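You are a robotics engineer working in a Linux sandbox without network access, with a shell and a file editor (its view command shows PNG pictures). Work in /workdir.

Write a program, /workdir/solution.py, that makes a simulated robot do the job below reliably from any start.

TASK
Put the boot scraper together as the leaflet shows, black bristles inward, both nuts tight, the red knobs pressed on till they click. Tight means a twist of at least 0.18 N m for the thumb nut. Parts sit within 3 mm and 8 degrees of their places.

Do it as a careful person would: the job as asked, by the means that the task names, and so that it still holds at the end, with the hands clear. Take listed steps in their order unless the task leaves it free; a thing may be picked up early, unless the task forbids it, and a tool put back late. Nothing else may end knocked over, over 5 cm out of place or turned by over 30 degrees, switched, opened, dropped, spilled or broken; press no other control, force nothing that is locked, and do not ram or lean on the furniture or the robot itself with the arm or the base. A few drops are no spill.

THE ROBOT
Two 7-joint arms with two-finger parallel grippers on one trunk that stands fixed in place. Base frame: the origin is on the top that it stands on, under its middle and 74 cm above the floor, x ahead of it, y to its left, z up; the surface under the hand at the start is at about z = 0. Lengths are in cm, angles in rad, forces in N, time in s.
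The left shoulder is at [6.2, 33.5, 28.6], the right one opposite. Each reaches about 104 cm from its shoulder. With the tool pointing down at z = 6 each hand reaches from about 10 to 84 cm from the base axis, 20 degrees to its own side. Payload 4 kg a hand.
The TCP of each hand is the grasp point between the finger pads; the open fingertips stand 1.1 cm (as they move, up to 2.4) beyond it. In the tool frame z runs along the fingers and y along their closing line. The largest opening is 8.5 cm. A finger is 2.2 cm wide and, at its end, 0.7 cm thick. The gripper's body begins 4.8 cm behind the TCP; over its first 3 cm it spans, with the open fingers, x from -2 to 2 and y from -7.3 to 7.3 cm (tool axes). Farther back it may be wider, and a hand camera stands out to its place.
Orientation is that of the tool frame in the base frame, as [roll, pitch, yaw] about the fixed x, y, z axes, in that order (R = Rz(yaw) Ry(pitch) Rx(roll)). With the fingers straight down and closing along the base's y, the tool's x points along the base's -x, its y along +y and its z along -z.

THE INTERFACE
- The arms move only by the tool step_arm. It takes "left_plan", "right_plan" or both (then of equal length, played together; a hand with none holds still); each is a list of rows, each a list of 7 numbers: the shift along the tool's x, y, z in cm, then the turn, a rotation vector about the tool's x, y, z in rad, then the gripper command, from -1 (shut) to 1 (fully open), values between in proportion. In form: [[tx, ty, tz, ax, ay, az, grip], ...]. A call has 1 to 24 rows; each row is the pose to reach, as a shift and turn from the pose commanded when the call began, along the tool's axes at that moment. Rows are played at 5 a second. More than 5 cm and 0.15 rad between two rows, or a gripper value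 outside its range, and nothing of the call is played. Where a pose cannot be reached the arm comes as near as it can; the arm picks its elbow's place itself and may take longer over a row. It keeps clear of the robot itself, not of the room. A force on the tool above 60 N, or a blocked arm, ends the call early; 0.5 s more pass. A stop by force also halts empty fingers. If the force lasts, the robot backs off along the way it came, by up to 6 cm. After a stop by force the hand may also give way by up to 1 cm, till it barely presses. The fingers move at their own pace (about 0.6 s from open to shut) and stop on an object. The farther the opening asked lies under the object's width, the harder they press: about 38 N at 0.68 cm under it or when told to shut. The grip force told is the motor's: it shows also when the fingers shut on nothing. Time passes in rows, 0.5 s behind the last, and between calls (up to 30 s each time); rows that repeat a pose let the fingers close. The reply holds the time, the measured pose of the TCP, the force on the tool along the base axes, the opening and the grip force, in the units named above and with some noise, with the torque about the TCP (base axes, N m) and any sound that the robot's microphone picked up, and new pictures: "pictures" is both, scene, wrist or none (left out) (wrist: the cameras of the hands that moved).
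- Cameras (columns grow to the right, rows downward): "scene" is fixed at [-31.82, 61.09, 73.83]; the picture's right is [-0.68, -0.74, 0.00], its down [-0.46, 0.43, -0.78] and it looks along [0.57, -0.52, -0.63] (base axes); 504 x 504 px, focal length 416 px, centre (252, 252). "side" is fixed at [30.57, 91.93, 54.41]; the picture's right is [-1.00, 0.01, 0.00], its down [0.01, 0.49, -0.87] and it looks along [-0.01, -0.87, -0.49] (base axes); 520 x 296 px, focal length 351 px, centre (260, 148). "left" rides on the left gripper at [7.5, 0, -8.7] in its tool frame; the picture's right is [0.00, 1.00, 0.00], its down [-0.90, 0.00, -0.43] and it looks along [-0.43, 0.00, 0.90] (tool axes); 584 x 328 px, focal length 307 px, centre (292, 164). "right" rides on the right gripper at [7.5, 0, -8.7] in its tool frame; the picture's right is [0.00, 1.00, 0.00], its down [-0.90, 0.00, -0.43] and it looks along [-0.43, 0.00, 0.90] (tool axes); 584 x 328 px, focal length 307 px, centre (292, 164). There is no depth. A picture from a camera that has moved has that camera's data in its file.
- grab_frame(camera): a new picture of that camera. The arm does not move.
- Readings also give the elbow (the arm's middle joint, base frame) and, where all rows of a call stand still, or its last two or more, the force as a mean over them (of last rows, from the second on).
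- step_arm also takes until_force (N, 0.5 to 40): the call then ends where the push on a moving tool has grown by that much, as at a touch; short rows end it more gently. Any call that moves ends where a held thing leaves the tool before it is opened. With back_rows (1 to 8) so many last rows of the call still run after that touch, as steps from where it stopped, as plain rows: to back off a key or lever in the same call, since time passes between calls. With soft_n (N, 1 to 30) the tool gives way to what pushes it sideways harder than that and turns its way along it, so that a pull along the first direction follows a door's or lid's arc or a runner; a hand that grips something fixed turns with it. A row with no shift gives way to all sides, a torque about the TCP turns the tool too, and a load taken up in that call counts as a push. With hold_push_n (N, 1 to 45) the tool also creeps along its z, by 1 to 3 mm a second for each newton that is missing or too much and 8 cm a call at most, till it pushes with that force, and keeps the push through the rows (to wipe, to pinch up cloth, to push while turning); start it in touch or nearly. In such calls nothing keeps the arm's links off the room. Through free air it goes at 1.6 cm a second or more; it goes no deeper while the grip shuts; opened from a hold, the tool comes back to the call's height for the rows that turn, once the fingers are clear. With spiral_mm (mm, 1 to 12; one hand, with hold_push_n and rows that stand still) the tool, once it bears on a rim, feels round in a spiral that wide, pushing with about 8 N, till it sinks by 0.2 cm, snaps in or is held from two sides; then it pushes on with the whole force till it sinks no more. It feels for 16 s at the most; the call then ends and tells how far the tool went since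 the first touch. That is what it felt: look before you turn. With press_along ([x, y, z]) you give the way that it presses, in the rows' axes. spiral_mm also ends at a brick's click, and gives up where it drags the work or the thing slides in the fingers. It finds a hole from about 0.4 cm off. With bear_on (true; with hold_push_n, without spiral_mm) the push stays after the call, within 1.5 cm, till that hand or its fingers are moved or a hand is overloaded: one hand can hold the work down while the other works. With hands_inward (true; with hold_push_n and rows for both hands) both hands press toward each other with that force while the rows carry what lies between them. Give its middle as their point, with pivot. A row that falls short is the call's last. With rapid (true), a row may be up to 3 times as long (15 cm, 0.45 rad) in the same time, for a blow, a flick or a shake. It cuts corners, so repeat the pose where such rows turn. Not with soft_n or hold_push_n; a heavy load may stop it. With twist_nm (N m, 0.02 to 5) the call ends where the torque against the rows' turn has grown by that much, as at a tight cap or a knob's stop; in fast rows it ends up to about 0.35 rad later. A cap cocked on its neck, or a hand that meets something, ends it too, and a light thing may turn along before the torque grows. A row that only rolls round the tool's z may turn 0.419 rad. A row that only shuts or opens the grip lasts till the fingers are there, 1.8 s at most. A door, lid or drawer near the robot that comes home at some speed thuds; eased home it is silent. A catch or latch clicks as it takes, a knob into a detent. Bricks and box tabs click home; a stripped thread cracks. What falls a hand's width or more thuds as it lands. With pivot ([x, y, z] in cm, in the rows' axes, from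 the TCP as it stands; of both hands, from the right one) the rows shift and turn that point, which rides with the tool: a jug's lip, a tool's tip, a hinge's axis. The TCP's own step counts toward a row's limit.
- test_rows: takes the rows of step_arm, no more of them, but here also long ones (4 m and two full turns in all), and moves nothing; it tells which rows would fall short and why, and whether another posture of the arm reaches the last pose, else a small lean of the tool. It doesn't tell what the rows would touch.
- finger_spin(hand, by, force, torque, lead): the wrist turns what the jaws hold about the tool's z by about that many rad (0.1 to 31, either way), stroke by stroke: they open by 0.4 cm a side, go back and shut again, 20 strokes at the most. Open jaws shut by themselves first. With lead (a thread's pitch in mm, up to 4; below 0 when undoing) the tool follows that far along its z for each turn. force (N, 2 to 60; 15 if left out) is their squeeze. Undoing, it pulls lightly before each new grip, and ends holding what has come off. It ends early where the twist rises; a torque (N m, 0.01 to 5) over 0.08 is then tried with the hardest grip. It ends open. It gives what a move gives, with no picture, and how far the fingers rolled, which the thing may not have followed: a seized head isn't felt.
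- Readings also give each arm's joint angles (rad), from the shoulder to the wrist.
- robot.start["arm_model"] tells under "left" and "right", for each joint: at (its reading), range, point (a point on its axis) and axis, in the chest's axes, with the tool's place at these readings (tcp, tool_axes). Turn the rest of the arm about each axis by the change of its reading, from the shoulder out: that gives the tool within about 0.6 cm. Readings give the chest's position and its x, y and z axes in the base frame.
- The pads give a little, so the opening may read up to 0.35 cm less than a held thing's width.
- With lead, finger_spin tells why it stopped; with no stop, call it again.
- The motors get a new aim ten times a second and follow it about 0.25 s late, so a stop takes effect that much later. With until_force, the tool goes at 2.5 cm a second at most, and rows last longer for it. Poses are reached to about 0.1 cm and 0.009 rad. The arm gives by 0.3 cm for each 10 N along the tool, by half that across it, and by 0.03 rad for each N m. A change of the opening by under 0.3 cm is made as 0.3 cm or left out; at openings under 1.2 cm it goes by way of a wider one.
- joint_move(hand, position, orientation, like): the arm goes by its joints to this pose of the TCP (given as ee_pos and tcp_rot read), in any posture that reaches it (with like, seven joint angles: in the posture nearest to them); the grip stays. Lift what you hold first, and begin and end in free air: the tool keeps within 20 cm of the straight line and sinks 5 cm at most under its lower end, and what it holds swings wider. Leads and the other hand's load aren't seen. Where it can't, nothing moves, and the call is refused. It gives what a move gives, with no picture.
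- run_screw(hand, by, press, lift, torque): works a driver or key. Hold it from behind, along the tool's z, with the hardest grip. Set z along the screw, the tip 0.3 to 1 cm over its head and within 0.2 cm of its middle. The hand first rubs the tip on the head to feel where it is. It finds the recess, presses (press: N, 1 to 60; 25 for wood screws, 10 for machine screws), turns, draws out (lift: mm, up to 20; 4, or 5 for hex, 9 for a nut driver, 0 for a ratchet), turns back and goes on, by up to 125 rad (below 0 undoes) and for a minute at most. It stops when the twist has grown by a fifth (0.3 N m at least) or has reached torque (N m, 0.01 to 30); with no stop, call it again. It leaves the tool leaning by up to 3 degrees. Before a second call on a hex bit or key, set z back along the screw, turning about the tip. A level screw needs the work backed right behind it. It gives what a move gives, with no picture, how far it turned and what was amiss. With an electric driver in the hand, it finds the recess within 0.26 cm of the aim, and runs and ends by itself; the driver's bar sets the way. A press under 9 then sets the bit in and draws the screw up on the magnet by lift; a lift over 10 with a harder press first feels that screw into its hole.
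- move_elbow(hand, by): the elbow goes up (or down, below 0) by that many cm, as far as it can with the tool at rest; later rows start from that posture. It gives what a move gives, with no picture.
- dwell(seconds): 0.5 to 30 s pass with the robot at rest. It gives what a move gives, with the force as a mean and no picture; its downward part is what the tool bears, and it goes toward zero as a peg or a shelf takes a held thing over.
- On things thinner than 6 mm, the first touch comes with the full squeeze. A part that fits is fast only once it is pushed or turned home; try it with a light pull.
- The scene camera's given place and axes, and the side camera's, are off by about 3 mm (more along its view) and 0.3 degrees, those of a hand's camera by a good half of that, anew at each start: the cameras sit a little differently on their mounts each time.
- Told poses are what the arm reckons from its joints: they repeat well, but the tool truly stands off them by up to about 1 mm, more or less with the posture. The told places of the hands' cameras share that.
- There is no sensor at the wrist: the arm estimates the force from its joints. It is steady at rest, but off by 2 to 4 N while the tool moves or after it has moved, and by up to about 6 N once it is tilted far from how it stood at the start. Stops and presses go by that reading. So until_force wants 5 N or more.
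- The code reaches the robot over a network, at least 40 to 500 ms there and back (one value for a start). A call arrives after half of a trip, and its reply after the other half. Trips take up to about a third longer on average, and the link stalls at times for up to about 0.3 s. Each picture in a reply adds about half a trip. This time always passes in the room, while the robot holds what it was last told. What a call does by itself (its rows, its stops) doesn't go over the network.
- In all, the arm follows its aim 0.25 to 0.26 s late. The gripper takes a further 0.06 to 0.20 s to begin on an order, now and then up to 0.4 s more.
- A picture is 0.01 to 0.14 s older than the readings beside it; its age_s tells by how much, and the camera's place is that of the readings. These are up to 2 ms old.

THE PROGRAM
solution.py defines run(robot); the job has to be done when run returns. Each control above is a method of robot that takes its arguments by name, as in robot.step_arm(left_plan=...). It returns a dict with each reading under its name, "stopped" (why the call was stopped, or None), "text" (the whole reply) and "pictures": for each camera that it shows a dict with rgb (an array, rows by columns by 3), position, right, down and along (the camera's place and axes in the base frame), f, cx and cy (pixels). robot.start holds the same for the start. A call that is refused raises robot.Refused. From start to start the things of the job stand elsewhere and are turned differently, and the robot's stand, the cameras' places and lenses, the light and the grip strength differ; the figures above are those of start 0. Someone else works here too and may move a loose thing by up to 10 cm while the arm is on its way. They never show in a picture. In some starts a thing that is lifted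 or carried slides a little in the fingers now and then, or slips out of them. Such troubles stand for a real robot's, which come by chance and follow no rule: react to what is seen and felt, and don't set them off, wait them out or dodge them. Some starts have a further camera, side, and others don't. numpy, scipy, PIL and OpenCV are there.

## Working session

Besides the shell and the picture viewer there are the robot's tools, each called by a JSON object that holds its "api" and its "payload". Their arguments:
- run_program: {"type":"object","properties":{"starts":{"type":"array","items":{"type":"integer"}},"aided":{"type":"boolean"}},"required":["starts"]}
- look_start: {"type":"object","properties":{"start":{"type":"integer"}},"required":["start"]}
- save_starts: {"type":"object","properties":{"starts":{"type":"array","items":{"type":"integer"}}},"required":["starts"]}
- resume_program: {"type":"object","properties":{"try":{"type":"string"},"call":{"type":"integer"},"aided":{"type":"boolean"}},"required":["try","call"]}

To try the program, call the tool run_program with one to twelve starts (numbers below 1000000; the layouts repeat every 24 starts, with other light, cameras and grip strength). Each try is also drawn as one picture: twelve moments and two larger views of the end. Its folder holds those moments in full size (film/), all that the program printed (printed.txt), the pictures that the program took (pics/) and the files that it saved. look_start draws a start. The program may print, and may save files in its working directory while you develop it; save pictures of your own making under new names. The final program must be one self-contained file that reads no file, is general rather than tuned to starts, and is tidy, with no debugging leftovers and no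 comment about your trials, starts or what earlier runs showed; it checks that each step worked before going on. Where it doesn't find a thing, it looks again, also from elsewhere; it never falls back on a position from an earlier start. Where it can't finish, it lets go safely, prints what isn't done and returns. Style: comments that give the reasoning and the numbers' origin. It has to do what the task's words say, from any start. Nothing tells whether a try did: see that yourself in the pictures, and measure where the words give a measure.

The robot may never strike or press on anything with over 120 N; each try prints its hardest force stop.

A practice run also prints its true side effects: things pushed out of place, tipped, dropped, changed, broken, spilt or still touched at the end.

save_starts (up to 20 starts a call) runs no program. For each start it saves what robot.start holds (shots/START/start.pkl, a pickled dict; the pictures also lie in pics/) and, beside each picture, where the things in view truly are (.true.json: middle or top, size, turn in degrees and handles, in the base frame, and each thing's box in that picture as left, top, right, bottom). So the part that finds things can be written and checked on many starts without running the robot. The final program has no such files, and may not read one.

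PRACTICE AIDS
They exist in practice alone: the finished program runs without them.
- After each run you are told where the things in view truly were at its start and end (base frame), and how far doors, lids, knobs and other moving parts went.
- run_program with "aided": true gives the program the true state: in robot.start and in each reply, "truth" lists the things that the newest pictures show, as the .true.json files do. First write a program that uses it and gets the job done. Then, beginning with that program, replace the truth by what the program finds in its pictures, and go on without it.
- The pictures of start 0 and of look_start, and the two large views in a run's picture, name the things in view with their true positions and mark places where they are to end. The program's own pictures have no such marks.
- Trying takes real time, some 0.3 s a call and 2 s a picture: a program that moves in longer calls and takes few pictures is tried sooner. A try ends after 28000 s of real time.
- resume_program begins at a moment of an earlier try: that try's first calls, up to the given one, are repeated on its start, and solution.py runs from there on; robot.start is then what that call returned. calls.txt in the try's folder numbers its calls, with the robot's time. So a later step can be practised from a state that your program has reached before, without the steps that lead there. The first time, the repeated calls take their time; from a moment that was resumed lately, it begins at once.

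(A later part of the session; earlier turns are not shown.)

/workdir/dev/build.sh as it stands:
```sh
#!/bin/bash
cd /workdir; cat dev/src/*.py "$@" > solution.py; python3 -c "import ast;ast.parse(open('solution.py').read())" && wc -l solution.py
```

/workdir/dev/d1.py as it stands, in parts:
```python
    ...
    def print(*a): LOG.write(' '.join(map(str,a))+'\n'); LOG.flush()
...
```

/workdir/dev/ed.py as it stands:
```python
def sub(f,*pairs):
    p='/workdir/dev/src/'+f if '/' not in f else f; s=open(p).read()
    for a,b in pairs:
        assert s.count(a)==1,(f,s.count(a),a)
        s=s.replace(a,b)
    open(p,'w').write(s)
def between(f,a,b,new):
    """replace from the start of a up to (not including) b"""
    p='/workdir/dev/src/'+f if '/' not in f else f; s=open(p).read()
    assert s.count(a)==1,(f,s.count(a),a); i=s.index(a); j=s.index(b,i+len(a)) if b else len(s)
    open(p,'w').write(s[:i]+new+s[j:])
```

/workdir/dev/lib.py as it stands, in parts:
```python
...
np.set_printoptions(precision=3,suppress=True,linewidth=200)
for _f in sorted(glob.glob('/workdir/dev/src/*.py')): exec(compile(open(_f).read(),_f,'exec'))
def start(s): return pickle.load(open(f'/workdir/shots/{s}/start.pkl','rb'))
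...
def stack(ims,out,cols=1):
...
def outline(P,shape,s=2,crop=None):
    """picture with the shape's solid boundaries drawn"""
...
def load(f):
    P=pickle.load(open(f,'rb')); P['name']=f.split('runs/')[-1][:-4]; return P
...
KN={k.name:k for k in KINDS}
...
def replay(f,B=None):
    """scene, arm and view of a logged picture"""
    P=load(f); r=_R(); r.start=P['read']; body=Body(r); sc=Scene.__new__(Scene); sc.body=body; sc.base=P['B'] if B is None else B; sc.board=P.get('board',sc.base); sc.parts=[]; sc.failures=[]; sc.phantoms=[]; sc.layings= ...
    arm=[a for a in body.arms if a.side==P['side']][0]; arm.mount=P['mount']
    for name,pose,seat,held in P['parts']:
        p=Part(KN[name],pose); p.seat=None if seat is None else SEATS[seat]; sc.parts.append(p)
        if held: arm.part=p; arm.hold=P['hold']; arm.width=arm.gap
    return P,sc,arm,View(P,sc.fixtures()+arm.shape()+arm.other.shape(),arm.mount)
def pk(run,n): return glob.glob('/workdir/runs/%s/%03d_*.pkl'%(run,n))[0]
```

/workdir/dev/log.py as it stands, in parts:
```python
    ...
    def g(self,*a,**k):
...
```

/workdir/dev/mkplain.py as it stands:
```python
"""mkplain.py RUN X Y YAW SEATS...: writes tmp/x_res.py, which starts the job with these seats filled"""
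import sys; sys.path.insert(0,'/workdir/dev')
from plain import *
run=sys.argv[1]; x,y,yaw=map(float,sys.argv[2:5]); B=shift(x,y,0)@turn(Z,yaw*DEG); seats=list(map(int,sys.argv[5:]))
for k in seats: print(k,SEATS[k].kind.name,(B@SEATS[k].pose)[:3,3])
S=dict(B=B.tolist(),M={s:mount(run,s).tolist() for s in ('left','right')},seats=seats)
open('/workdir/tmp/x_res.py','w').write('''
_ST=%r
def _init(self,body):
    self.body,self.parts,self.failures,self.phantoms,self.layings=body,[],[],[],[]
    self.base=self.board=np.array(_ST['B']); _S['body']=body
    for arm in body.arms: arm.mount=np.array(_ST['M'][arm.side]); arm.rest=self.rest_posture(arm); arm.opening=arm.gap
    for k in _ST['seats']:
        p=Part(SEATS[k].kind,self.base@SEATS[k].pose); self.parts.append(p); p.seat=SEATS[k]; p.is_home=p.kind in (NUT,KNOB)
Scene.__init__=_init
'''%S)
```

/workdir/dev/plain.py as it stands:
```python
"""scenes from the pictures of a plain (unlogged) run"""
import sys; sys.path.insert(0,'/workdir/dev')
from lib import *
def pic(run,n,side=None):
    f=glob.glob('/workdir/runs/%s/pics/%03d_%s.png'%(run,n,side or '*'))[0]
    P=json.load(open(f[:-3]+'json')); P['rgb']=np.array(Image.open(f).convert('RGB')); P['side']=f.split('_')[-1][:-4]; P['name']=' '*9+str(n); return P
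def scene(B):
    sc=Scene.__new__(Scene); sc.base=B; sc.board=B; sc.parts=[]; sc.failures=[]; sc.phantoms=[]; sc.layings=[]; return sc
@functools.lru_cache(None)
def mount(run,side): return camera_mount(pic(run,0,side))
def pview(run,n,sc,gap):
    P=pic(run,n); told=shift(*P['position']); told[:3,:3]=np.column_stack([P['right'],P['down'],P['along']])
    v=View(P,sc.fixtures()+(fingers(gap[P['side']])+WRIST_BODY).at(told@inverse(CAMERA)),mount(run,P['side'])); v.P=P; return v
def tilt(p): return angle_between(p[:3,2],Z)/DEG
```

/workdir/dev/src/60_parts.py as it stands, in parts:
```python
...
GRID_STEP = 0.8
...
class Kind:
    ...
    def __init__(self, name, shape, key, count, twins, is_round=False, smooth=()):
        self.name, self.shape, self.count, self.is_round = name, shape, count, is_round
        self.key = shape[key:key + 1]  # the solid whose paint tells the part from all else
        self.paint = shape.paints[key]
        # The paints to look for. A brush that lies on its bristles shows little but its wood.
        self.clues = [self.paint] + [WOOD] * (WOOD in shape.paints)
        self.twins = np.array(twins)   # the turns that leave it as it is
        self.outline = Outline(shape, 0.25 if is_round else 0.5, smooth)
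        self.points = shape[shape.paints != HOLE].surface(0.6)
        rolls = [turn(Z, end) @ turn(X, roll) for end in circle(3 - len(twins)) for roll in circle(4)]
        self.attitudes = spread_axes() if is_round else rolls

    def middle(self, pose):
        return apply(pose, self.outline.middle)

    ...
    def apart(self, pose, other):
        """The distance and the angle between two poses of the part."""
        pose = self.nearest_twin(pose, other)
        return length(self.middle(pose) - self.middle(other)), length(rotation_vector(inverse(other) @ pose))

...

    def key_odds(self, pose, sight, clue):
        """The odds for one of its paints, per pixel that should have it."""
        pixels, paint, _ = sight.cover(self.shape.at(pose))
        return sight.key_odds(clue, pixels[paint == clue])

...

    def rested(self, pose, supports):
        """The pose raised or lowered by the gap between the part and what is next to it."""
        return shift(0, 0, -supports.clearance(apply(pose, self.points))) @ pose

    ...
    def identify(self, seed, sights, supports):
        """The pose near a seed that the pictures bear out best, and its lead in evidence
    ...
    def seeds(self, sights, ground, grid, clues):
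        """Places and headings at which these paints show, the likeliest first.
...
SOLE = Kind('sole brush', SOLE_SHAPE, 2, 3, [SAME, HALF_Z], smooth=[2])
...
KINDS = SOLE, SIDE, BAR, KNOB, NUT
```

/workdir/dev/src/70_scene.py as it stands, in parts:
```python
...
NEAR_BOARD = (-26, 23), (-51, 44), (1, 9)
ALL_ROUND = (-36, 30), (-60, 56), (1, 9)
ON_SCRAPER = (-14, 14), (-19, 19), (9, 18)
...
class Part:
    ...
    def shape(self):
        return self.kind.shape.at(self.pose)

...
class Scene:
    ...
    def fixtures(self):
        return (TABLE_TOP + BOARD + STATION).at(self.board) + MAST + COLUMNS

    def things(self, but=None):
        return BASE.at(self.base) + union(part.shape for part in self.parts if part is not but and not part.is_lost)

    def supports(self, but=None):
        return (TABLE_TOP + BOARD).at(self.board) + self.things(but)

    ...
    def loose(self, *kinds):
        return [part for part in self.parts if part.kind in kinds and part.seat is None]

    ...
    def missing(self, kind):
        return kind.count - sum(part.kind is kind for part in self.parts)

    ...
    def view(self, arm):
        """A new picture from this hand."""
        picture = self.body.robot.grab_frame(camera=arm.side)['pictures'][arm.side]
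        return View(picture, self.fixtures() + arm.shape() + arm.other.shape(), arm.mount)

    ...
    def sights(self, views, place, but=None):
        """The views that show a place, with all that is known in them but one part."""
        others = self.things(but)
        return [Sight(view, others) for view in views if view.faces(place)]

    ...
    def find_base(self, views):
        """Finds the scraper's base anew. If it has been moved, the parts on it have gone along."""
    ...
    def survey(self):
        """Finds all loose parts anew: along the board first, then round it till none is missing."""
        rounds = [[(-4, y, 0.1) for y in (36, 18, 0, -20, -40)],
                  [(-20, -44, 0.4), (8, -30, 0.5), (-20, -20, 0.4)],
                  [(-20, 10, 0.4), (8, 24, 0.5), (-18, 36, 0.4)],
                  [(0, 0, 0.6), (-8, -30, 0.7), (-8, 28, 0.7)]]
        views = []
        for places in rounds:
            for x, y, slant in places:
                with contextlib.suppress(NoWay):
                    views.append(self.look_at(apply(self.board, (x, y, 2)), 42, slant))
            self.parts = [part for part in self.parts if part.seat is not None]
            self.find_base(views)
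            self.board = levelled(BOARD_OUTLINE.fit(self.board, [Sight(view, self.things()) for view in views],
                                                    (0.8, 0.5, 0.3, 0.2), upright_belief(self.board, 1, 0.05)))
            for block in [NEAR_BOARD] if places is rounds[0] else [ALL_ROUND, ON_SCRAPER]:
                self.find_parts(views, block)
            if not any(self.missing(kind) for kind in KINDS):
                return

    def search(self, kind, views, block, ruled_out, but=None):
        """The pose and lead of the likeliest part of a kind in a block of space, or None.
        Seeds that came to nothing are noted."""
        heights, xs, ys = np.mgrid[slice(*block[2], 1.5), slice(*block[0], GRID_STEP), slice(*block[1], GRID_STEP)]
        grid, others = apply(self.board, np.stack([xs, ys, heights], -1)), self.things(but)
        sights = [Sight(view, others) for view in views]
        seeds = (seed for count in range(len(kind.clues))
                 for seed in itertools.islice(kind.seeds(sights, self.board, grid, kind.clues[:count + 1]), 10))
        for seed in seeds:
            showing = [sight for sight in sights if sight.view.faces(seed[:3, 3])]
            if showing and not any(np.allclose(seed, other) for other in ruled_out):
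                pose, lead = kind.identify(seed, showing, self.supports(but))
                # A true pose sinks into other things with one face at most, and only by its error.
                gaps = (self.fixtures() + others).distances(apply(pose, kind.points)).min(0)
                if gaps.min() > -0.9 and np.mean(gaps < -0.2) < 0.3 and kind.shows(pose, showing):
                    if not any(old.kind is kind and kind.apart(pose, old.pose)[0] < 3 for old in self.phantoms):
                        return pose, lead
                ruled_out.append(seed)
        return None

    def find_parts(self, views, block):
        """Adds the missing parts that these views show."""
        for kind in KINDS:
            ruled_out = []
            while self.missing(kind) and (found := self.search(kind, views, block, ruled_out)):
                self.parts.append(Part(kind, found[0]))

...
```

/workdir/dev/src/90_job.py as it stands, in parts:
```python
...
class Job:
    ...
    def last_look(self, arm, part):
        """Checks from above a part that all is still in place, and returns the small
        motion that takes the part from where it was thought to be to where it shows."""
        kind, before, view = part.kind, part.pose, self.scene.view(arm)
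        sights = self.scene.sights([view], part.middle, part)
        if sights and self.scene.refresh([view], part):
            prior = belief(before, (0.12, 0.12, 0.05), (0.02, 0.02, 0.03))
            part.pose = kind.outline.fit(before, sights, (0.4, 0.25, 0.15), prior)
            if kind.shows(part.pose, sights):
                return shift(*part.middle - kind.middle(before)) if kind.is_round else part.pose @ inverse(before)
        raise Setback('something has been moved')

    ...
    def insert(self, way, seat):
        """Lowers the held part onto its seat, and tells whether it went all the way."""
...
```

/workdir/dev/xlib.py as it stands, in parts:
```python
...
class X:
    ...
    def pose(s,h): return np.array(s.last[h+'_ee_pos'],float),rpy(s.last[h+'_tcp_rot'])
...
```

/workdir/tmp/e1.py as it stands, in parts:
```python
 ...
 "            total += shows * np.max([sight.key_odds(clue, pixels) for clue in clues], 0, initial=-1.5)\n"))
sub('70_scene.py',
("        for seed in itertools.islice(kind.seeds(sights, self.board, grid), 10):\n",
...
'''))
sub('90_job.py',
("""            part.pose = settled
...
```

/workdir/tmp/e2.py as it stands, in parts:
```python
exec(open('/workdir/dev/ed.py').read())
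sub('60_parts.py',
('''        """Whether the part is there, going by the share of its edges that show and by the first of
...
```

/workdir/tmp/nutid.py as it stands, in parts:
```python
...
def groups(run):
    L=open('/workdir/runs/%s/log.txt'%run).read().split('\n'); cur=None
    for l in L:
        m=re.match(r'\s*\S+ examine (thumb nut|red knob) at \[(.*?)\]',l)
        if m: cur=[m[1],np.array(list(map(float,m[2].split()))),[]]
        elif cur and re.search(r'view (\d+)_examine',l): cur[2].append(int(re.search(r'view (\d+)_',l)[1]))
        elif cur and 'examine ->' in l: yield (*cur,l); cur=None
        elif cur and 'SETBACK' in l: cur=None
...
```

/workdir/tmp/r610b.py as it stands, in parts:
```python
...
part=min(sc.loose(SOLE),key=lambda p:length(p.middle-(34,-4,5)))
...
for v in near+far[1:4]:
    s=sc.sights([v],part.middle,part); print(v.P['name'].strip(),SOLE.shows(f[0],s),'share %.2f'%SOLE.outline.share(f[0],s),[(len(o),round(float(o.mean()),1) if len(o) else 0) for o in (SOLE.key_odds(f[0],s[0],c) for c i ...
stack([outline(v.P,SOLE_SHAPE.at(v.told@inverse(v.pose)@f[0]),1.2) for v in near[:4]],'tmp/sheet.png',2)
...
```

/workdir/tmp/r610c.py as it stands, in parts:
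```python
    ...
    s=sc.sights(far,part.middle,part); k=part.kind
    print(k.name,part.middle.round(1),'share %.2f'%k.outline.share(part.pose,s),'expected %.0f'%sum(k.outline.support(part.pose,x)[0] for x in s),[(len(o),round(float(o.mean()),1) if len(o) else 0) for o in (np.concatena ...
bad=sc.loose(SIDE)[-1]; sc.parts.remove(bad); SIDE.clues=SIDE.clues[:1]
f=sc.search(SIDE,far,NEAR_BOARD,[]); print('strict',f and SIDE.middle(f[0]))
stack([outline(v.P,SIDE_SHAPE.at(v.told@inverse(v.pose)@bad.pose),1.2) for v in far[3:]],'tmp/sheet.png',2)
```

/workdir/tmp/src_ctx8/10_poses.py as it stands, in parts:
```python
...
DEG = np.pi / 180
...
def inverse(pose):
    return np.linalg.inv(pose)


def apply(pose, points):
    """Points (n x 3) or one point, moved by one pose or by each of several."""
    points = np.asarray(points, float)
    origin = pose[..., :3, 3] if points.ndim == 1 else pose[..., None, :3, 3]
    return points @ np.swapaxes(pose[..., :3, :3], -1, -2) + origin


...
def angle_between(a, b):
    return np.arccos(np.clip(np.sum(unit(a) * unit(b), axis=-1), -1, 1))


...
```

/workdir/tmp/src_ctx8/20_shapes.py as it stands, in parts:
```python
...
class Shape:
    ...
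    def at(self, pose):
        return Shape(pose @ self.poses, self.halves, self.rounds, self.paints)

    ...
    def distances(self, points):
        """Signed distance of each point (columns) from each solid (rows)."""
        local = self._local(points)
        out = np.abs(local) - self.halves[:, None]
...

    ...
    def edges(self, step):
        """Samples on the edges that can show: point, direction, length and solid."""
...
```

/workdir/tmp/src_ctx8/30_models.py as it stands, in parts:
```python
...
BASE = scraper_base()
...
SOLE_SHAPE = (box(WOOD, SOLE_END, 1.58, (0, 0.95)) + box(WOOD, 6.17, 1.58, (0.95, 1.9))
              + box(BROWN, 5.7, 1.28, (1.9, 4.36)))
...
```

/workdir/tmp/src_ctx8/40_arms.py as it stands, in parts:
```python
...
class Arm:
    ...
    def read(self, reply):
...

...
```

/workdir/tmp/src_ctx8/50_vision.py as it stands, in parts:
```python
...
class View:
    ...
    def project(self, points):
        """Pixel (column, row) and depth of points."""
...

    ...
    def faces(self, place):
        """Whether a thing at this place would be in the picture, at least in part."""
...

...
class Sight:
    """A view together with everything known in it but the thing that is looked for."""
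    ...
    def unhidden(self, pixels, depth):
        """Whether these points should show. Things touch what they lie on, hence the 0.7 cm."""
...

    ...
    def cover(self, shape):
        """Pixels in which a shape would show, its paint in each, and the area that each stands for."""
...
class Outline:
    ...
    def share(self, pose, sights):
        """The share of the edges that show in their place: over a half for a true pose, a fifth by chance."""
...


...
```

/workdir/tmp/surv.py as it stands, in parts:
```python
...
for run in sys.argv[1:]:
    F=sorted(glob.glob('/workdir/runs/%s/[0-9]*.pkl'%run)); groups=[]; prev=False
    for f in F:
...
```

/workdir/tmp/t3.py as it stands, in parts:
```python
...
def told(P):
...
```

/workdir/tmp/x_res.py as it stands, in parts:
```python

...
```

{"api": "resume_program", "payload": {"try": "032_start610", "call": 35, "aided": true}}

```text
start 610: the program ran to its end; ended at 4146 s after 1119 calls; force stops 0; side effects: none; picture: runs/033_start610/film.png
truly, at the start (base frame, cm): sole brush middle [28.6, 25.2, 3.4], turned 93.0 degrees; sole brush middle [12.9, 14.9, 2.2], turned -167.0 degrees; sole brush middle [19.8, 35.9, 3.4], turned -113.0 degrees; clamp bar middle [39.9, 28.0, 3.5], turned -90.0 degrees; clamp bar middle [45.5, 28.0, 3.5], turned 90.0 degrees; side brush middle [49.9, -28.7, 2.9], turned -20.0 degrees; side brush middle [34.3, -32.1, 2.9], turned 29.0 degrees; side brush middle [32.4, -21.0, 2.9], turned -88.0 degrees; side brush middle [46.3, -40.1, 2.9], turned -82.0 degrees; thumb nut middle [12.4, -17.3, 0.8], turned 159.0 degrees; red knob middle [24.5, -29.6, 2.3], turned 50.0 degrees; thumb nut middle [22.2, -37.6, 2.0], turned -121.0 degrees;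 red knob middle [14.9, -25.2, 1.1], turned 42.0 degrees; boot scraper leaflet middle [61.3, 1.0, 13.3], turned -90.0 degrees; boot scraper base middle [34.0, 1.0, 8.3], turned -90.0 degrees; boot scraper board middle [34.0, 1.0, 1.0], turned -90.0 degrees
truly, at the end (base frame, cm): sole brush middle [34.0, -4.0, 4.6], turned 90.0 degrees; sole brush middle [59.6, 37.4, 1.6], turned -176.0 degrees; sole brush middle [34.1, 1.0, 4.6], turned -90.0 degrees; clamp bar middle [39.9, 28.0, 3.5], turned -90.0 degrees; clamp bar middle [45.5, 28.0, 3.5], turned 90.0 degrees; side brush middle [49.9, -28.7, 2.9], turned -20.0 degrees; side brush middle [34.3, -32.1, 2.9], turned 29.0 degrees; side brush middle [32.4, -21.0, 2.9], turned -88.0 degrees; side brush middle [46.3, -40.1, 2.9], turned -82.0 degrees; thumb nut middle [12.4, -17.3, 0.8], turned 159.0 degrees; red knob middle [24.5, -29.6, 2.3], turned 50.0 degrees; thumb nut middle [22.2, -37.6, 2.0], turned -121.0 degrees; red knob middle [14.9, -25.2, 1.1], turned 42.0 degrees; boot scraper base middle [34.0, 1.0, 8.3], turned -90.0 degrees; boot scraper board middle [34.0, 1.0, 1.0], turned -90.0 degrees; boot scraper leaflet middle [61.3, 1.0, 13.3], turned -90.0 degrees
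Setback: no clear way for the right arm.
Setback: something has been moved.
Setback: no sole brush can be found.
Setback: a sole brush doesn't show from close by.
Setback: a sole brush doesn't show from close by.
Setback: no sole brush can be found.
Setback: no sole brush can be grasped.
Setback: a sole brush doesn't show from close by.
Setback: a sole brush isn't where it was.
Setback: no sole brush can be found.
Setback: no sole brush can be grasped.
Setback: a sole brush doesn't show from close by.
Setback: no sole brush can be found.
Setback: a sole brush doesn't show from close by.
Setback: a sole brush isn't where it was.
Setback: a sole brush doesn't show from close by.
Setback: no sole brush can be found.
Setback: no sole brush can be grasped.
Setback: a sole brush doesn't show from close by.
Setback: a sole brush doesn't show from close by.
Setback: no sole brush can be found.
Setback: no sole brush can be grasped.
Setback: a sole brush doesn't show from close by.
Setback: a sole brush doesn't show from close by.
Setback: no sole brush can be found.
Traceback (most recent call last):
  File "solution.py", line 2305, in work
    step()
    ~~~~^^
  File "solution.py", line 2258, in bring
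    raise Setback('no %s can be %s' % (seat.kind.name, 'grasped' if scene.loose(seat.kind) else 'found'))
<run_path>.Setback: no sole brush can be found

During handling of the above exception, another exception occurred:

Traceback (most recent call last):
  File "solution.py", line 2414, in run
    try: _run(robot)
         ~~~~^^^^^^^
  File "solution.py", line 2322, in run
    job.work()
    ~~~~~~~~^^
  File "solution.py", line 2310, in work
    print('Setback: %s.' % setback)
    ~~~~~^^^^^^^^^^^^^^^^^^^^^^^^^^
  File "solution.py", line 2411, in print
    if 'file' not in k and _S['setbacks']==25: raise RuntimeError('too many setbacks')
                                               ^^^^^^^^^^^^^^^^^^^^^^^^^^^^^^^^^^^^^^^
RuntimeError: too many setbacks

sim 4146 real 6809
```

```bash
cd /workdir; dev/build.sh; grep -v -E "^ *[0-9.]+ {5,}" runs/033_start610/log.txt | grep -v -E "view |base_in" | head -64 | cut -c1-170
```

```text
2329 solution.py
  84.9 survey 
 133.6    survey -> base [34.1   1.02  0.  ] missing [0, 0, 0, 0, 0] cpu 93.0
 133.6 examine sole brush at [-0.2 -5.3  4.9] tilt 158
 169.5    examine -> sole brush at [-0.2 -5.4  4.9] tilt 159 err [ 0.05 -0.05 -0.13] tilt 159/158 cpu 2.6
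 169.5 take sole brush right slant 21 open +1.4 hold [-3.    0.   -0.72]
 191.6    in hand moved [-0.    0.    0.01] [-0.25 -0.29 -0.19] err [ 0.08 -0.04 -0.08] tilt 159/158
 191.6 put_down 
 191.6    put_down SETBACK no clear way for the right arm
 191.6    move SETBACK no clear way for the right arm
 191.6 PRINT Setback: no clear way for the right arm.
 191.6 put_down 
 222.4    put_down ->  cpu 1.3
 222.4 survey 
 290.4    survey -> base [34.06  1.01  0.  ] missing [0, 0, 0, 0, 0] cpu 72.6
 290.4 examine sole brush at [-14.2  35.    3.4] tilt 0
 331.1    examine -> sole brush at [-14.3  34.9   3.3] tilt 1 err [ 0.04  0.01 -0.09] tilt 1/0 cpu 1.2
 331.1 take sole brush left slant 20 open +1.4 hold [-3.8   0.    3.21]
 345.8    in hand moved [-0.04 -0.01 -0.03] [ 0.   -0.18 -0.57] err [-0.    0.08 -0.  ] tilt 1/0
 353.7 insert seat 0 left slant 20 open +0.9
 353.7    in hand moved [0.04 0.   0.01] [-0.03  1.55  0.05] err [-0.    0.09 -0.14] tilt 1/1
 355.7    in hand moved [ 0.06 -0.01 -0.04] [-0.19 -0.88  0.25] err [ 0.15  0.07 -0.03] tilt 1/1
 357.0 tuck_in 
 363.9    insert -> True off [ 0.01  0.04 -0.09] cpu 0.6
 370.9    confirm -> True sole brush err [-0.04  0.01 -0.  ] tilt 0/0 cpu 0.5
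 370.9 examine sole brush at [-5.4 24.3  3.3] tilt 1
 378.0    examine -> sole brush at [-5.5 24.2  3.2] tilt 0 err [ 0.01  0.06 -0.15] tilt 0/0 cpu 1.1
 378.0 take sole brush left slant 0 open +1.4 hold [-3.    0.    2.97]
 382.7    take SETBACK something has been moved
 382.7    move SETBACK something has been moved
 382.7 PRINT Setback: something has been moved.
 382.7 survey 
 526.1    survey -> base [34.04  1.01  0.  ] missing [1, 0, 0, 0, 0] cpu 210.5
 562.1    confirm -> True sole brush err [-0.06  0.01 -0.  ] tilt 0/0 cpu 0.6
 562.1 examine sole brush at [-9.1 28.   3.3] tilt 0
 571.1    examine -> sole brush at [-9.1 28.   3.4] tilt 0 err [ 0.03  0.02 -0.03] tilt 0/0 cpu 1.3
 571.1 take sole brush left slant 20 open +1.4 hold [-3.8   0.    3.21]
 590.0    in hand moved [-0.08 -0.03 -0.02] [-0.21 -1.17 -0.46] err [0.04 0.05 0.04] tilt 1/0
 597.3 insert seat 1 left slant 19 open +0.6
 597.3    in hand moved [ 0.04 -0.    0.07] [-0.32  1.56  0.07] err [ 0.11  0.01 -0.06] tilt 2/1
 599.2    in hand moved [-0.   -0.01 -0.07] [-0.11 -1.28  0.18] err [ 0.1   0.03 -0.07] tilt 1/1
 600.6 tuck_in 
 607.7    insert -> True off [-0.02  0.04 -0.03] cpu 0.7
 614.8    confirm -> True sole brush err [ 0.05  0.01 -0.  ] tilt 0/0 cpu 0.5
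 614.8 PRINT Setback: no sole brush can be found.
 614.8 survey 
 633.8    survey -> base [34.04  0.99  0.  ] missing [0, 0, 0, 0, 0] cpu 15.7
 656.1    confirm -> True sole brush err [-0.06 -0.01 -0.  ] tilt 0/0 cpu 0.6
 664.4    confirm -> True sole brush err [ 0.04 -0.01 -0.  ] tilt 0/0 cpu 0.6
 664.4 examine sole brush at [-0.  -5.   4.5] tilt 0
 676.7    examine -> sole brush at [ 0.1 -0.   4.5] tilt 0 err [ 0.08 -0.03 -0.08] tilt 0/0 cpu 5.0
 676.7 shove sole brush at [ 0.1 -0.   4.5] tilt 0
 676.7    shove -> False cpu 0.1
 676.7 examine sole brush at [0.  0.  4.6] tilt 0
 723.4    examine -> sole brush at [ 0.  -5.   4.5] tilt 0 err [ 0.05 -0.05 -0.11] tilt 0/0 cpu 33.8
 723.4 examine sole brush at [ 0.  -5.   4.6] tilt 0
 763.6    examine SETBACK a sole brush doesn't show from close by
 763.6 PRINT Setback: a sole brush doesn't show from close by.
 763.6 survey 
 824.4    survey -> base [34.06  0.99  0.  ] missing [0, 0, 0, 0, 0] cpu 50.0
 850.5    confirm -> True sole brush err [-0.04 -0.01 -0.  ] tilt 0/0 cpu 0.6
 855.6    confirm -> True sole brush err [ 0.07 -0.01 -0.  ] tilt 0/0 cpu 0.5
 855.6 examine sole brush at [0.  0.  4.5] tilt 0
 874.7    examine -> sole brush at [ 0.2 -0.3  4.6] tilt 6 err [ 0.12 -0.28  0.05] tilt 6/0 cpu 15.3
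 874.7 shove sole brush at [ 0.2 -0.3  4.6] tilt 6
```

View /workdir/runs/033_start610/film.png

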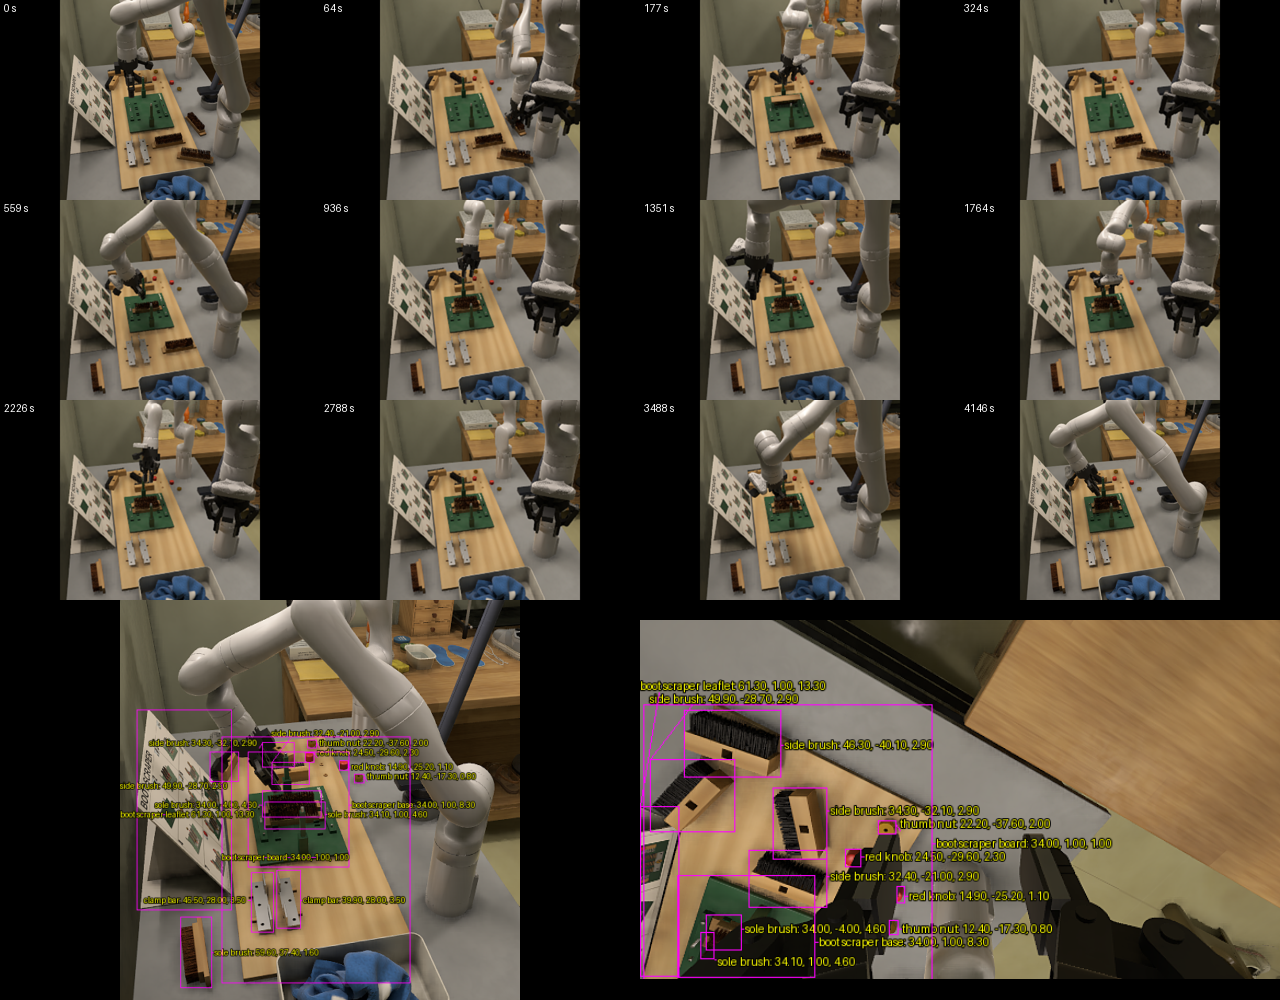

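```bash
cd /workdir; export OMP_NUM_THREADS=1; ls runs/033_start610/*.pkl | head -50 | xargs -n1 basename | tr '\n' ' '; cat > tmp/cov.py <<'E'
import sys,time; sys.path.insert(0,'/workdir/dev')
from lib import *
run,a,b=sys.argv[1],int(sys.argv[2]),int(sys.argv[3])
R=[replay(pk(run,n)) for n in range(a,b+1)]; sc=R[-1][1]
xs,ys=np.mgrid[30:-37:-3,56:-61:-3]; g=apply(sc.board,np.stack([xs,ys,0*xs+2.5],-1))
def cov(R):
    c=0
    for r in R:
        s=Sight(r[3],BASE.at(sc.base)); c=c+s.unhidden(*r[3].project(g))
    return c
inside=sc.fixtures().distances(g.reshape(-1,3)).min(0).reshape(xs.shape)<0
A,B=cov(R[:5]),cov(R)
for x,r,q,i in zip(xs[:,0],A,B,inside): print('%4d'%x,*(''.join('#' if m else '.' if v==0 else str(min(v,9)) for v,m in zip(z,i)) for z in (r,q)),sep='   ')
E
grep -n "view" runs/033_start610/log.txt | awk '$2>382 && $2<527' | awk '{print $NF}' | tr '\n' ' '
```

```text
001_survey.pkl 002_survey.pkl 003_survey.pkl 004_survey.pkl 005_survey.pkl 006_survey.pkl 007_survey.pkl 008_survey.pkl 009_examine.pkl 010_examine.pkl 011_take.pkl 012_hand.pkl 013_survey.pkl 014_survey.pkl 015_survey.pkl 016_survey.pkl 017_survey.pkl 018_survey.pkl 019_survey.pkl 020_survey.pkl 021_examine.pkl 022_examine.pkl 023_take.pkl 024_hand.pkl 025_hand.pkl 026_hand.pkl 027_fit.pkl 028_confirm.pkl 029_examine.pkl 030_examine.pkl 031_take.pkl 032_survey.pkl 033_survey.pkl 034_survey.pkl 035_survey.pkl 036_survey.pkl 037_survey.pkl 038_survey.pkl 039_survey.pkl 040_survey.pkl 041_survey.pkl 042_survey.pkl 043_survey.pkl 044_survey.pkl 045_survey.pkl 046_confirm.pkl 047_confirm.pkl 048_examine.pkl 049_examine.pkl 050_take.pkl 031_take 032_survey 033_survey 034_survey 035_survey 036_survey 037_survey 038_survey 039_survey 040_survey 041_survey 042_survey 043_survey 044_survey 045_survey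 
```

```bash
cd /workdir; export OMP_NUM_THREADS=1; python3 tmp/cov.py 033_start610 32 45; python3 - <<'E'
import sys; sys.path.insert(0,'/workdir/dev')
from lib import *
for n in (9,21,46):
    P=load(pk('033_start610',n)); print(n,[(apply(inverse(P['B']),KN[a].middle(p)).round(1).tolist(),s) for a,p,s,h in P['parts'] if a.startswith('sole')])
E
```

```text
  30   ..................................11111   .............1.........1111.......12222
  27   .........................1.....11111111   11111.......11..........12111..11233333
  24   ..........................2...111111111   11111111..122............14211234333333
  21   ..........11##############2121111111111   111112223233##############4365554443333
  18   .........112222222223333333322211111111   111222333556666667778888888877655544433
  15   .......11111222223333333333332221111111   122223344555666678888888888887665555444
  12   ####12222222223345544444443332222211111   ####45556666667899999999998887766655554
   9   ####2222222222234....244443333222221111   ####555666666788811..499998888776665555
   6   ####22222222223445555444443333222222211   ####55666667789999999999999988777666655
   3   ####22222222224444555444443333322222222   ####55666777789999999999999999877766665
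   0   ####22222222233133333321233333322222222   ####45677776787477887763577788876656655
  -3   ####22222223444334444454432222222222222   ####45667778999879988899987777666654444
  -6   ####22222233444443445554432222222111111   ####55566579999999989999999876677664223
  -9   ####2222233333443....244442112222111111   ####4455667899998....499997767677554432
 -12   ####22222233222213333344332222222211111   ####44555488888879888899987766666655433
 -15   ####22122123222112333333232233322111111   ####44455468888889997999898777777655442
 -18   ####22121123322111333322232333332121111   ####44454478889888999878898877777676543
 -21   ..1121111123332211232222234333332231111   ..1143334568999988999987899788776676653
 -24   22211...#.13332211121..224433.#.2233221   2221312.#.5789899999987889978.#.6678763
 -27   22111..###2322221111....44433###1133322   3322312###5766999999988899976###4478874
 -30   2111...###12222221.#....13432###.112222   3222112###46788887.#.96668775###2446764
 -33   111.........111111###...11222........12   2232211...44654343###333344441..2322455
 -36   11..........111111###....112221.......1   222221133443353333###112232434322323323
9 [([-5.3, 24.3, 3.3], None), ([-14.1, 35.0, 3.4], None), ([-0.2, -5.3, 4.9], None)]
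21 [([-14.2, 35.0, 3.4], None), ([-5.4, 24.3, 3.3], None), ([-40.8, 22.3, 3.8], None)]
46 [([0.0, 0.0, 4.6], 0), ([-9.1, 28.0, 3.3], None)]
```

```bash
cd /workdir; export OMP_NUM_THREADS=1; cat > tmp/fp.py <<'E'
import sys; sys.path.insert(0,'/workdir/dev')
from lib import *
run='033_start610'
_,sc,_,_=replay(pk(run,21)); bad=sc.loose(SOLE)[-1]
R=[replay(pk(run,n)) for n in range(13,21)]; views=[r[3] for r in R]
s=sc.sights(views,bad.middle,bad); k=SOLE
print(len(s),'share %.2f'%k.outline.share(bad.pose,s),[(len(o),round(float(o.mean()),1) if len(o) else 0) for o in (np.concatenate([k.key_odds(bad.pose,x,c) for x in s]) for c in k.clues)], 'tilt',angle_between(bad.pose[:3,2],Z)/DEG)
ims=[outline(r[0],SOLE_SHAPE.at(r[3].told@inverse(r[3].pose)@bad.pose),1) for r in R if r[3].faces(bad.middle)]
R=[replay(pk(run,n)) for n in range(32,46)]
ims+=[Image.fromarray(r[0]['rgb']) for r in R if r[3].faces(np.array([59.6,37.4,1.6]))]
stack(ims,'tmp/sheet.png',2)
E
python3 tmp/fp.py
```

```text
1 share 0.57 [(0, 0), (1454, 1.8)] tilt 129.49030368633663
```

View /workdir/tmp/sheet.png

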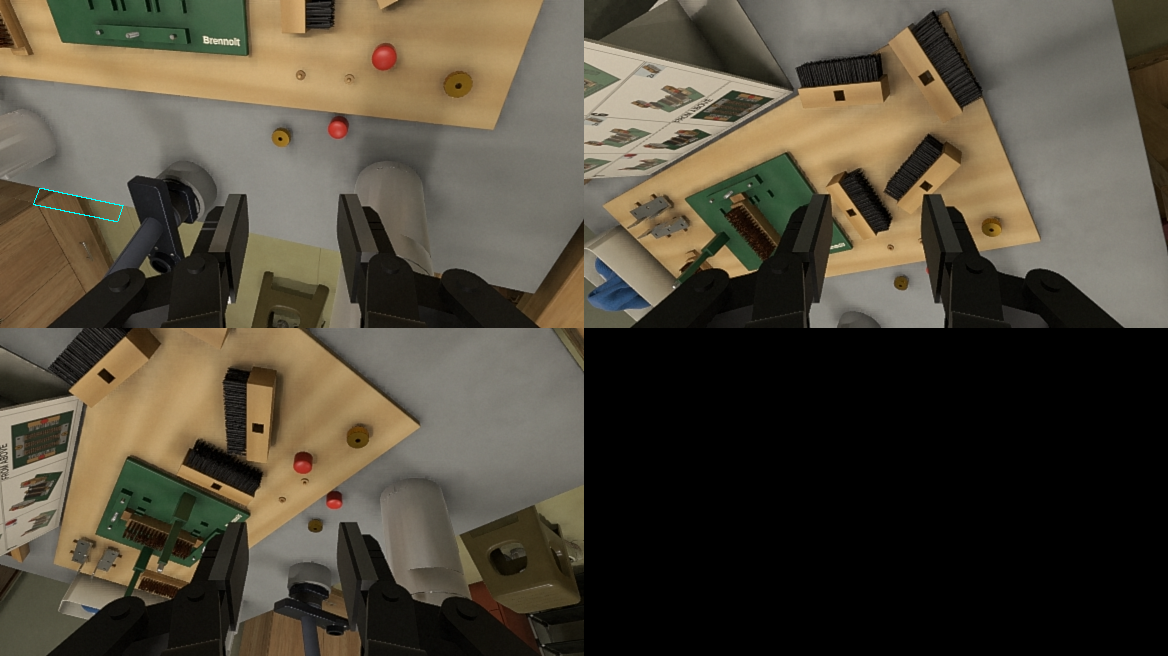

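```bash
cd /workdir; export OMP_NUM_THREADS=1; cat > tmp/e3.py <<'E'
exec(open('/workdir/dev/ed.py').read())
between('60_parts.py','    def key_odds(self, pose, sight, clue):','    def rested(self','''    def key_odds(self, pose, sight, clue=0):
        """The odds for the key paint, or for a later clue, per pixel that should have it."""
        pixels, paint, _ = sight.cover(self.shape.at(pose))
        return sight.key_odds(self.clues[clue], pixels[paint == self.clues[clue]])

    def shows(self, pose, sights, clue=0):
        """Whether the part is there, going by the share of its edges that show and by its
        paint. Small parts, with their knurls and glare, show fewer edges."""
        odds = np.concatenate([self.key_odds(pose, sight, clue) for sight in sights])
        return len(odds) > 40 and self.outline.share(pose, sights) + odds.mean() / 10 > (0.5 if self.is_round else 0.7)

    def is_gone(self, pose, sight):
        """Whether a picture that should show the key paint well shows next to none of it."""
        odds = self.key_odds(pose, sight)
        return len(odds) > 200 and np.percentile(odds, 85) < -1

''')
sub('60_parts.py',
("""        self.paint = shape.paints[key]
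        # The paints to look for. A brush that lies on its bristles shows little but its wood.
        self.clues = [self.paint] + [WOOD] * (WOOD in shape.paints)
""","""        # The paints to look for. A brush that lies on its bristles shows little but its wood.
        self.clues = [shape.paints[key]] + [WOOD] * (WOOD in shape.paints)
"""))
between('70_scene.py','    def search(self, kind, views','    def find_parts(','''    def could_lie(self, kind, pose, but=None):
        """Whether a pose is free. A true one sinks into other things with one face at most, and only
        by its error. One right on a known part has passed that test, as all its faces just touch."""
        gaps = (self.fixtures() + self.things(but)).distances(apply(pose, kind.points)).min(0)
        taken = [(part, 1) for part in self.parts if part is not but] + [(part, 3) for part in self.phantoms]
        return (gaps.min() > -0.9 and np.mean(gaps < -0.2) < 0.3
                and not any(part.kind is kind and kind.apart(pose, part.pose)[0] < near for part, near in taken))

    def search(self, kind, views, block, ruled_out, but=None):
        """The pose and lead of the likeliest part of a kind in a block of space, or None. After the
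        seeds of the key paint, a few of all its clues are tried. Those that came to nothing are noted."""
        heights, xs, ys = np.mgrid[slice(*block[2], 1.5), slice(*block[0], GRID_STEP), slice(*block[1], GRID_STEP)]
        grid, others = apply(self.board, np.stack([xs, ys, heights], -1)), self.things(but)
        sights = [Sight(view, others) for view in views]
        for last, count in zip(range(len(kind.clues)), (10, 3)):
            for seed in itertools.islice(kind.seeds(sights, self.board, grid, kind.clues[:last + 1]), count):
                showing = [sight for sight in sights if sight.view.faces(seed[:3, 3])]
                if showing and not any(np.allclose(seed, other) for other in ruled_out):
                    pose, lead = kind.identify(seed, showing, self.supports(but))
                    if self.could_lie(kind, pose, but) and kind.shows(pose, showing):
                        return pose, lead
                    ruled_out.append(seed)
        return None

''')
sub('70_scene.py',
("""                  [(0, 0, 0.6), (-8, -30, 0.7), (-8, 28, 0.7)]]
""","""                  [(0, 0, 0.6), (-8, -30, 0.7), (-8, 28, 0.7)],
                  [(22, 32, 0.2), (22, 44, 0.5), (22, -34, 0.2), (22, -46, 0.5)]]
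"""))
sub('90_job.py',
("            if kind.shows(part.pose, sights):\n","            if any(kind.shows(part.pose, sights, clue) for clue in range(len(kind.clues))):\n"))
E
python3 tmp/e3.py; grep -n "\.paint\b" dev/src/6*.py dev/src/7*.py dev/src/8*.py dev/src/9*.py; awk 'length>120' dev/src/*.py; sed -i 's/(SOLE.key_odds(f\[0\],s\[0\],c) for c in SOLE.clues)/(SOLE.key_odds(f[0],s[0],c) for c in (0,1))/' tmp/r610b.py; python3 tmp/r610b.py
cat > tmp/fp2.py <<'E'
import sys,time; sys.path.insert(0,'/workdir/dev')
from lib import *
run='033_start610'
F=sorted(glob.glob('/workdir/runs/%s/[0-9]*.pkl'%run)); groups=[]; prev=False
for f in F:
    s=f.endswith('survey.pkl')
    if s and not prev: groups.append([])
    if s: groups[-1].append(f)
    prev=s
for g in [groups[int(a)] for a in sys.argv[1:]]:
    R=[replay(f) for f in g]; views=[r[3] for r in R]; sc=R[-1][1]
    sc.parts=[p for p in sc.parts if p.seat]; sc.find_base(views); t0=time.time()
    for block in [NEAR_BOARD] if len(g)<6 else [ALL_ROUND,ON_SCRAPER]: sc.find_parts(views,block)
    print(g[0].split('/')[-1],len(g),'missing',[sc.missing(k) for k in KINDS],[apply(inverse(sc.base),p.middle).round(1).tolist() for p in sc.loose(SOLE)],'%.0fs'%(time.time()-t0),flush=True)
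E
(timeout 400 python3 tmp/fp2.py 1 3 5 7 > tmp/a.txt 2>&1 & timeout 400 python3 tmp/fp2.py 2 4 6 8 > tmp/b.txt 2>&1; wait); cat tmp/a.txt tmp/b.txt
```

```text
44s
sole brush [28.7 25.3  3.4] 0
sole brush [19.9 36.   3.4] 0
sole brush [32.5 -4.3  4.9] 158
side brush [ 34.3 -32.1   2.9] 180
side brush [ 32.4 -21.    2.8] 180
side brush [ 46.4 -40.2   2.8] 180
clamp bar [40.  28.   3.4] 0
clamp bar [45.6 28.   3.4] 0
red knob [ 15.  -25.1   1. ] 2
red knob [ 24.5 -29.6   2.2] 2
thumb nut [ 22.3 -37.6   1.9] 3
thumb nut [ 12.5 -17.2   0.7] 2
2 (array([33.981, -4.399,  4.929]), 158, 811) 1.7s
3 (array([33.96 , -4.386,  4.912]), 158, 932) 2.2s
4 (array([33.951, -4.354,  4.886]), 159, 1276) 2.8s
5 (array([33.955, -4.354,  4.886]), 159, 1812) 3.4s
67 True share 0.89 [(527, 2.3), (2175, 3.0)] False
69 False share 0.72 [(0, 0), (1341, 2.9)] False
72 True share 0.89 [(133, 0.2), (1497, 3.0)] False
74 False share 0.84 [(0, 0), (1517, 2.8)] False
77 True share 0.90 [(442, 2.3), (1347, 3.0)] False
48 True share 0.84 [(217, -0.6), (2511, 2.5)] False
51 False share 0.83 [(0, 0), (1327, 3.0)] False
55 True share 0.81 [(699, 2.2), (2105, 2.9)] False
013_survey.pkl 8 missing [1, 0, 0, 0, 0] [[-14.2, 34.9, 3.4], [-5.4, 24.2, 3.3]] 31s
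056_survey.pkl 5 missing [1, 0, 0, 0, 0] [] 22s
099_survey.pkl 14 missing [1, 0, 0, 0, 0] [] 73s
133_survey.pkl 5 missing [1, 0, 0, 0, 0] [] 20s
032_survey.pkl 14 missing [1, 0, 0, 0, 0] [[-9.1, 28.0, 3.3]] 58s
077_survey.pkl 8 missing [0, 0, 0, 0, 0] [[0.0, 0.0, 4.5]] 20s
117_survey.pkl 5 missing [1, 0, 0, 0, 0] [] 26s
147_survey.pkl 5 missing [1, 0, 0, 0, 0] [] 18s
```

```bash
cd /workdir; export OMP_NUM_THREADS=1; sed -i "s/_S\['setbacks'\]==25/_S['setbacks']==12/" dev/log.py; python3 dev/mkplain.py 032_start610 34 1 0; dev/build.sh dev/log.py tmp/x_res.py
```

```text
2425 solution.py
```

{"api": "resume_program", "payload": {"try": "032_start610", "call": 35, "aided": true}}

```text
start 610: the program ran to its end; ended at 1899 s after 916 calls; force stops 0; side effects: none; picture: runs/034_start610/film.png
truly, at the start (base frame, cm): sole brush middle [28.6, 25.2, 3.4], turned 93.0 degrees; sole brush middle [12.9, 14.9, 2.2], turned -167.0 degrees; sole brush middle [19.8, 35.9, 3.4], turned -113.0 degrees; clamp bar middle [39.9, 28.0, 3.5], turned -90.0 degrees; clamp bar middle [45.5, 28.0, 3.5], turned 90.0 degrees; side brush middle [49.9, -28.7, 2.9], turned -20.0 degrees; side brush middle [34.3, -32.1, 2.9], turned 29.0 degrees; side brush middle [32.4, -21.0, 2.9], turned -88.0 degrees; side brush middle [46.3, -40.1, 2.9], turned -82.0 degrees; thumb nut middle [12.4, -17.3, 0.8], turned 159.0 degrees; red knob middle [24.5, -29.6, 2.3], turned 50.0 degrees; thumb nut middle [22.2, -37.6, 2.0], turned -121.0 degrees; red knob middle [14.9, -25.2, 1.1], turned 42.0 degrees; boot scraper leaflet middle [61.3, 1.0, 13.3], turned -90.0 degrees; boot scraper base middle [34.0, 1.0, 8.3], turned -90.0 degrees; boot scraper board middle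 [34.0, 1.0, 1.0], turned -90.0 degrees
truly, at the end (base frame, cm): sole brush middle [34.0, 1.1, 4.6], turned 90.0 degrees; sole brush middle [33.9, 6.1, 4.6], turned -90.0 degrees; sole brush middle [34.1, -4.0, 4.6], turned -90.0 degrees; clamp bar middle [42.0, 1.0, 4.9], turned 90.0 degrees; clamp bar middle [26.1, 1.1, 4.9], turned -90.0 degrees; side brush middle [33.9, 11.9, 12.5], turned -90.0 degrees; side brush middle [34.0, -9.8, 12.5], turned 90.0 degrees; side brush middle [34.0, -9.8, 9.1], turned 90.0 degrees; side brush middle [34.0, 12.0, 9.1], turned -90.0 degrees; thumb nut middle [42.4, 1.1, 4.5], turned 155.0 degrees; red knob middle [34.0, -11.1, 15.4], turned 105.0 degrees; thumb nut middle [25.6, 1.1, 4.5], turned -173.0 degrees; red knob middle [34.0, 13.3, 15.4], turned 35.0 degrees; blue football shirt middle [31.6, 55.0, 4.2], its own corners (two of the hem, then the upper outer ends) [[25.2, 55.7, 0.6], [33.1, 57.4, 0.5], [34.4, 47.6, 3.0], [26.0, 60.1, 0.5]], the middle of its top edge [40.8, 49.0, 0.6], 15% lying open; small laundry basket middle [31.5, 54.5, 4.3], turned -90.0 degrees
Setback: no clear way for the right arm.
Setback: the fingers didn't shut on the sole brush.
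The boot scraper is put together.
sim 1899 real 3219
```

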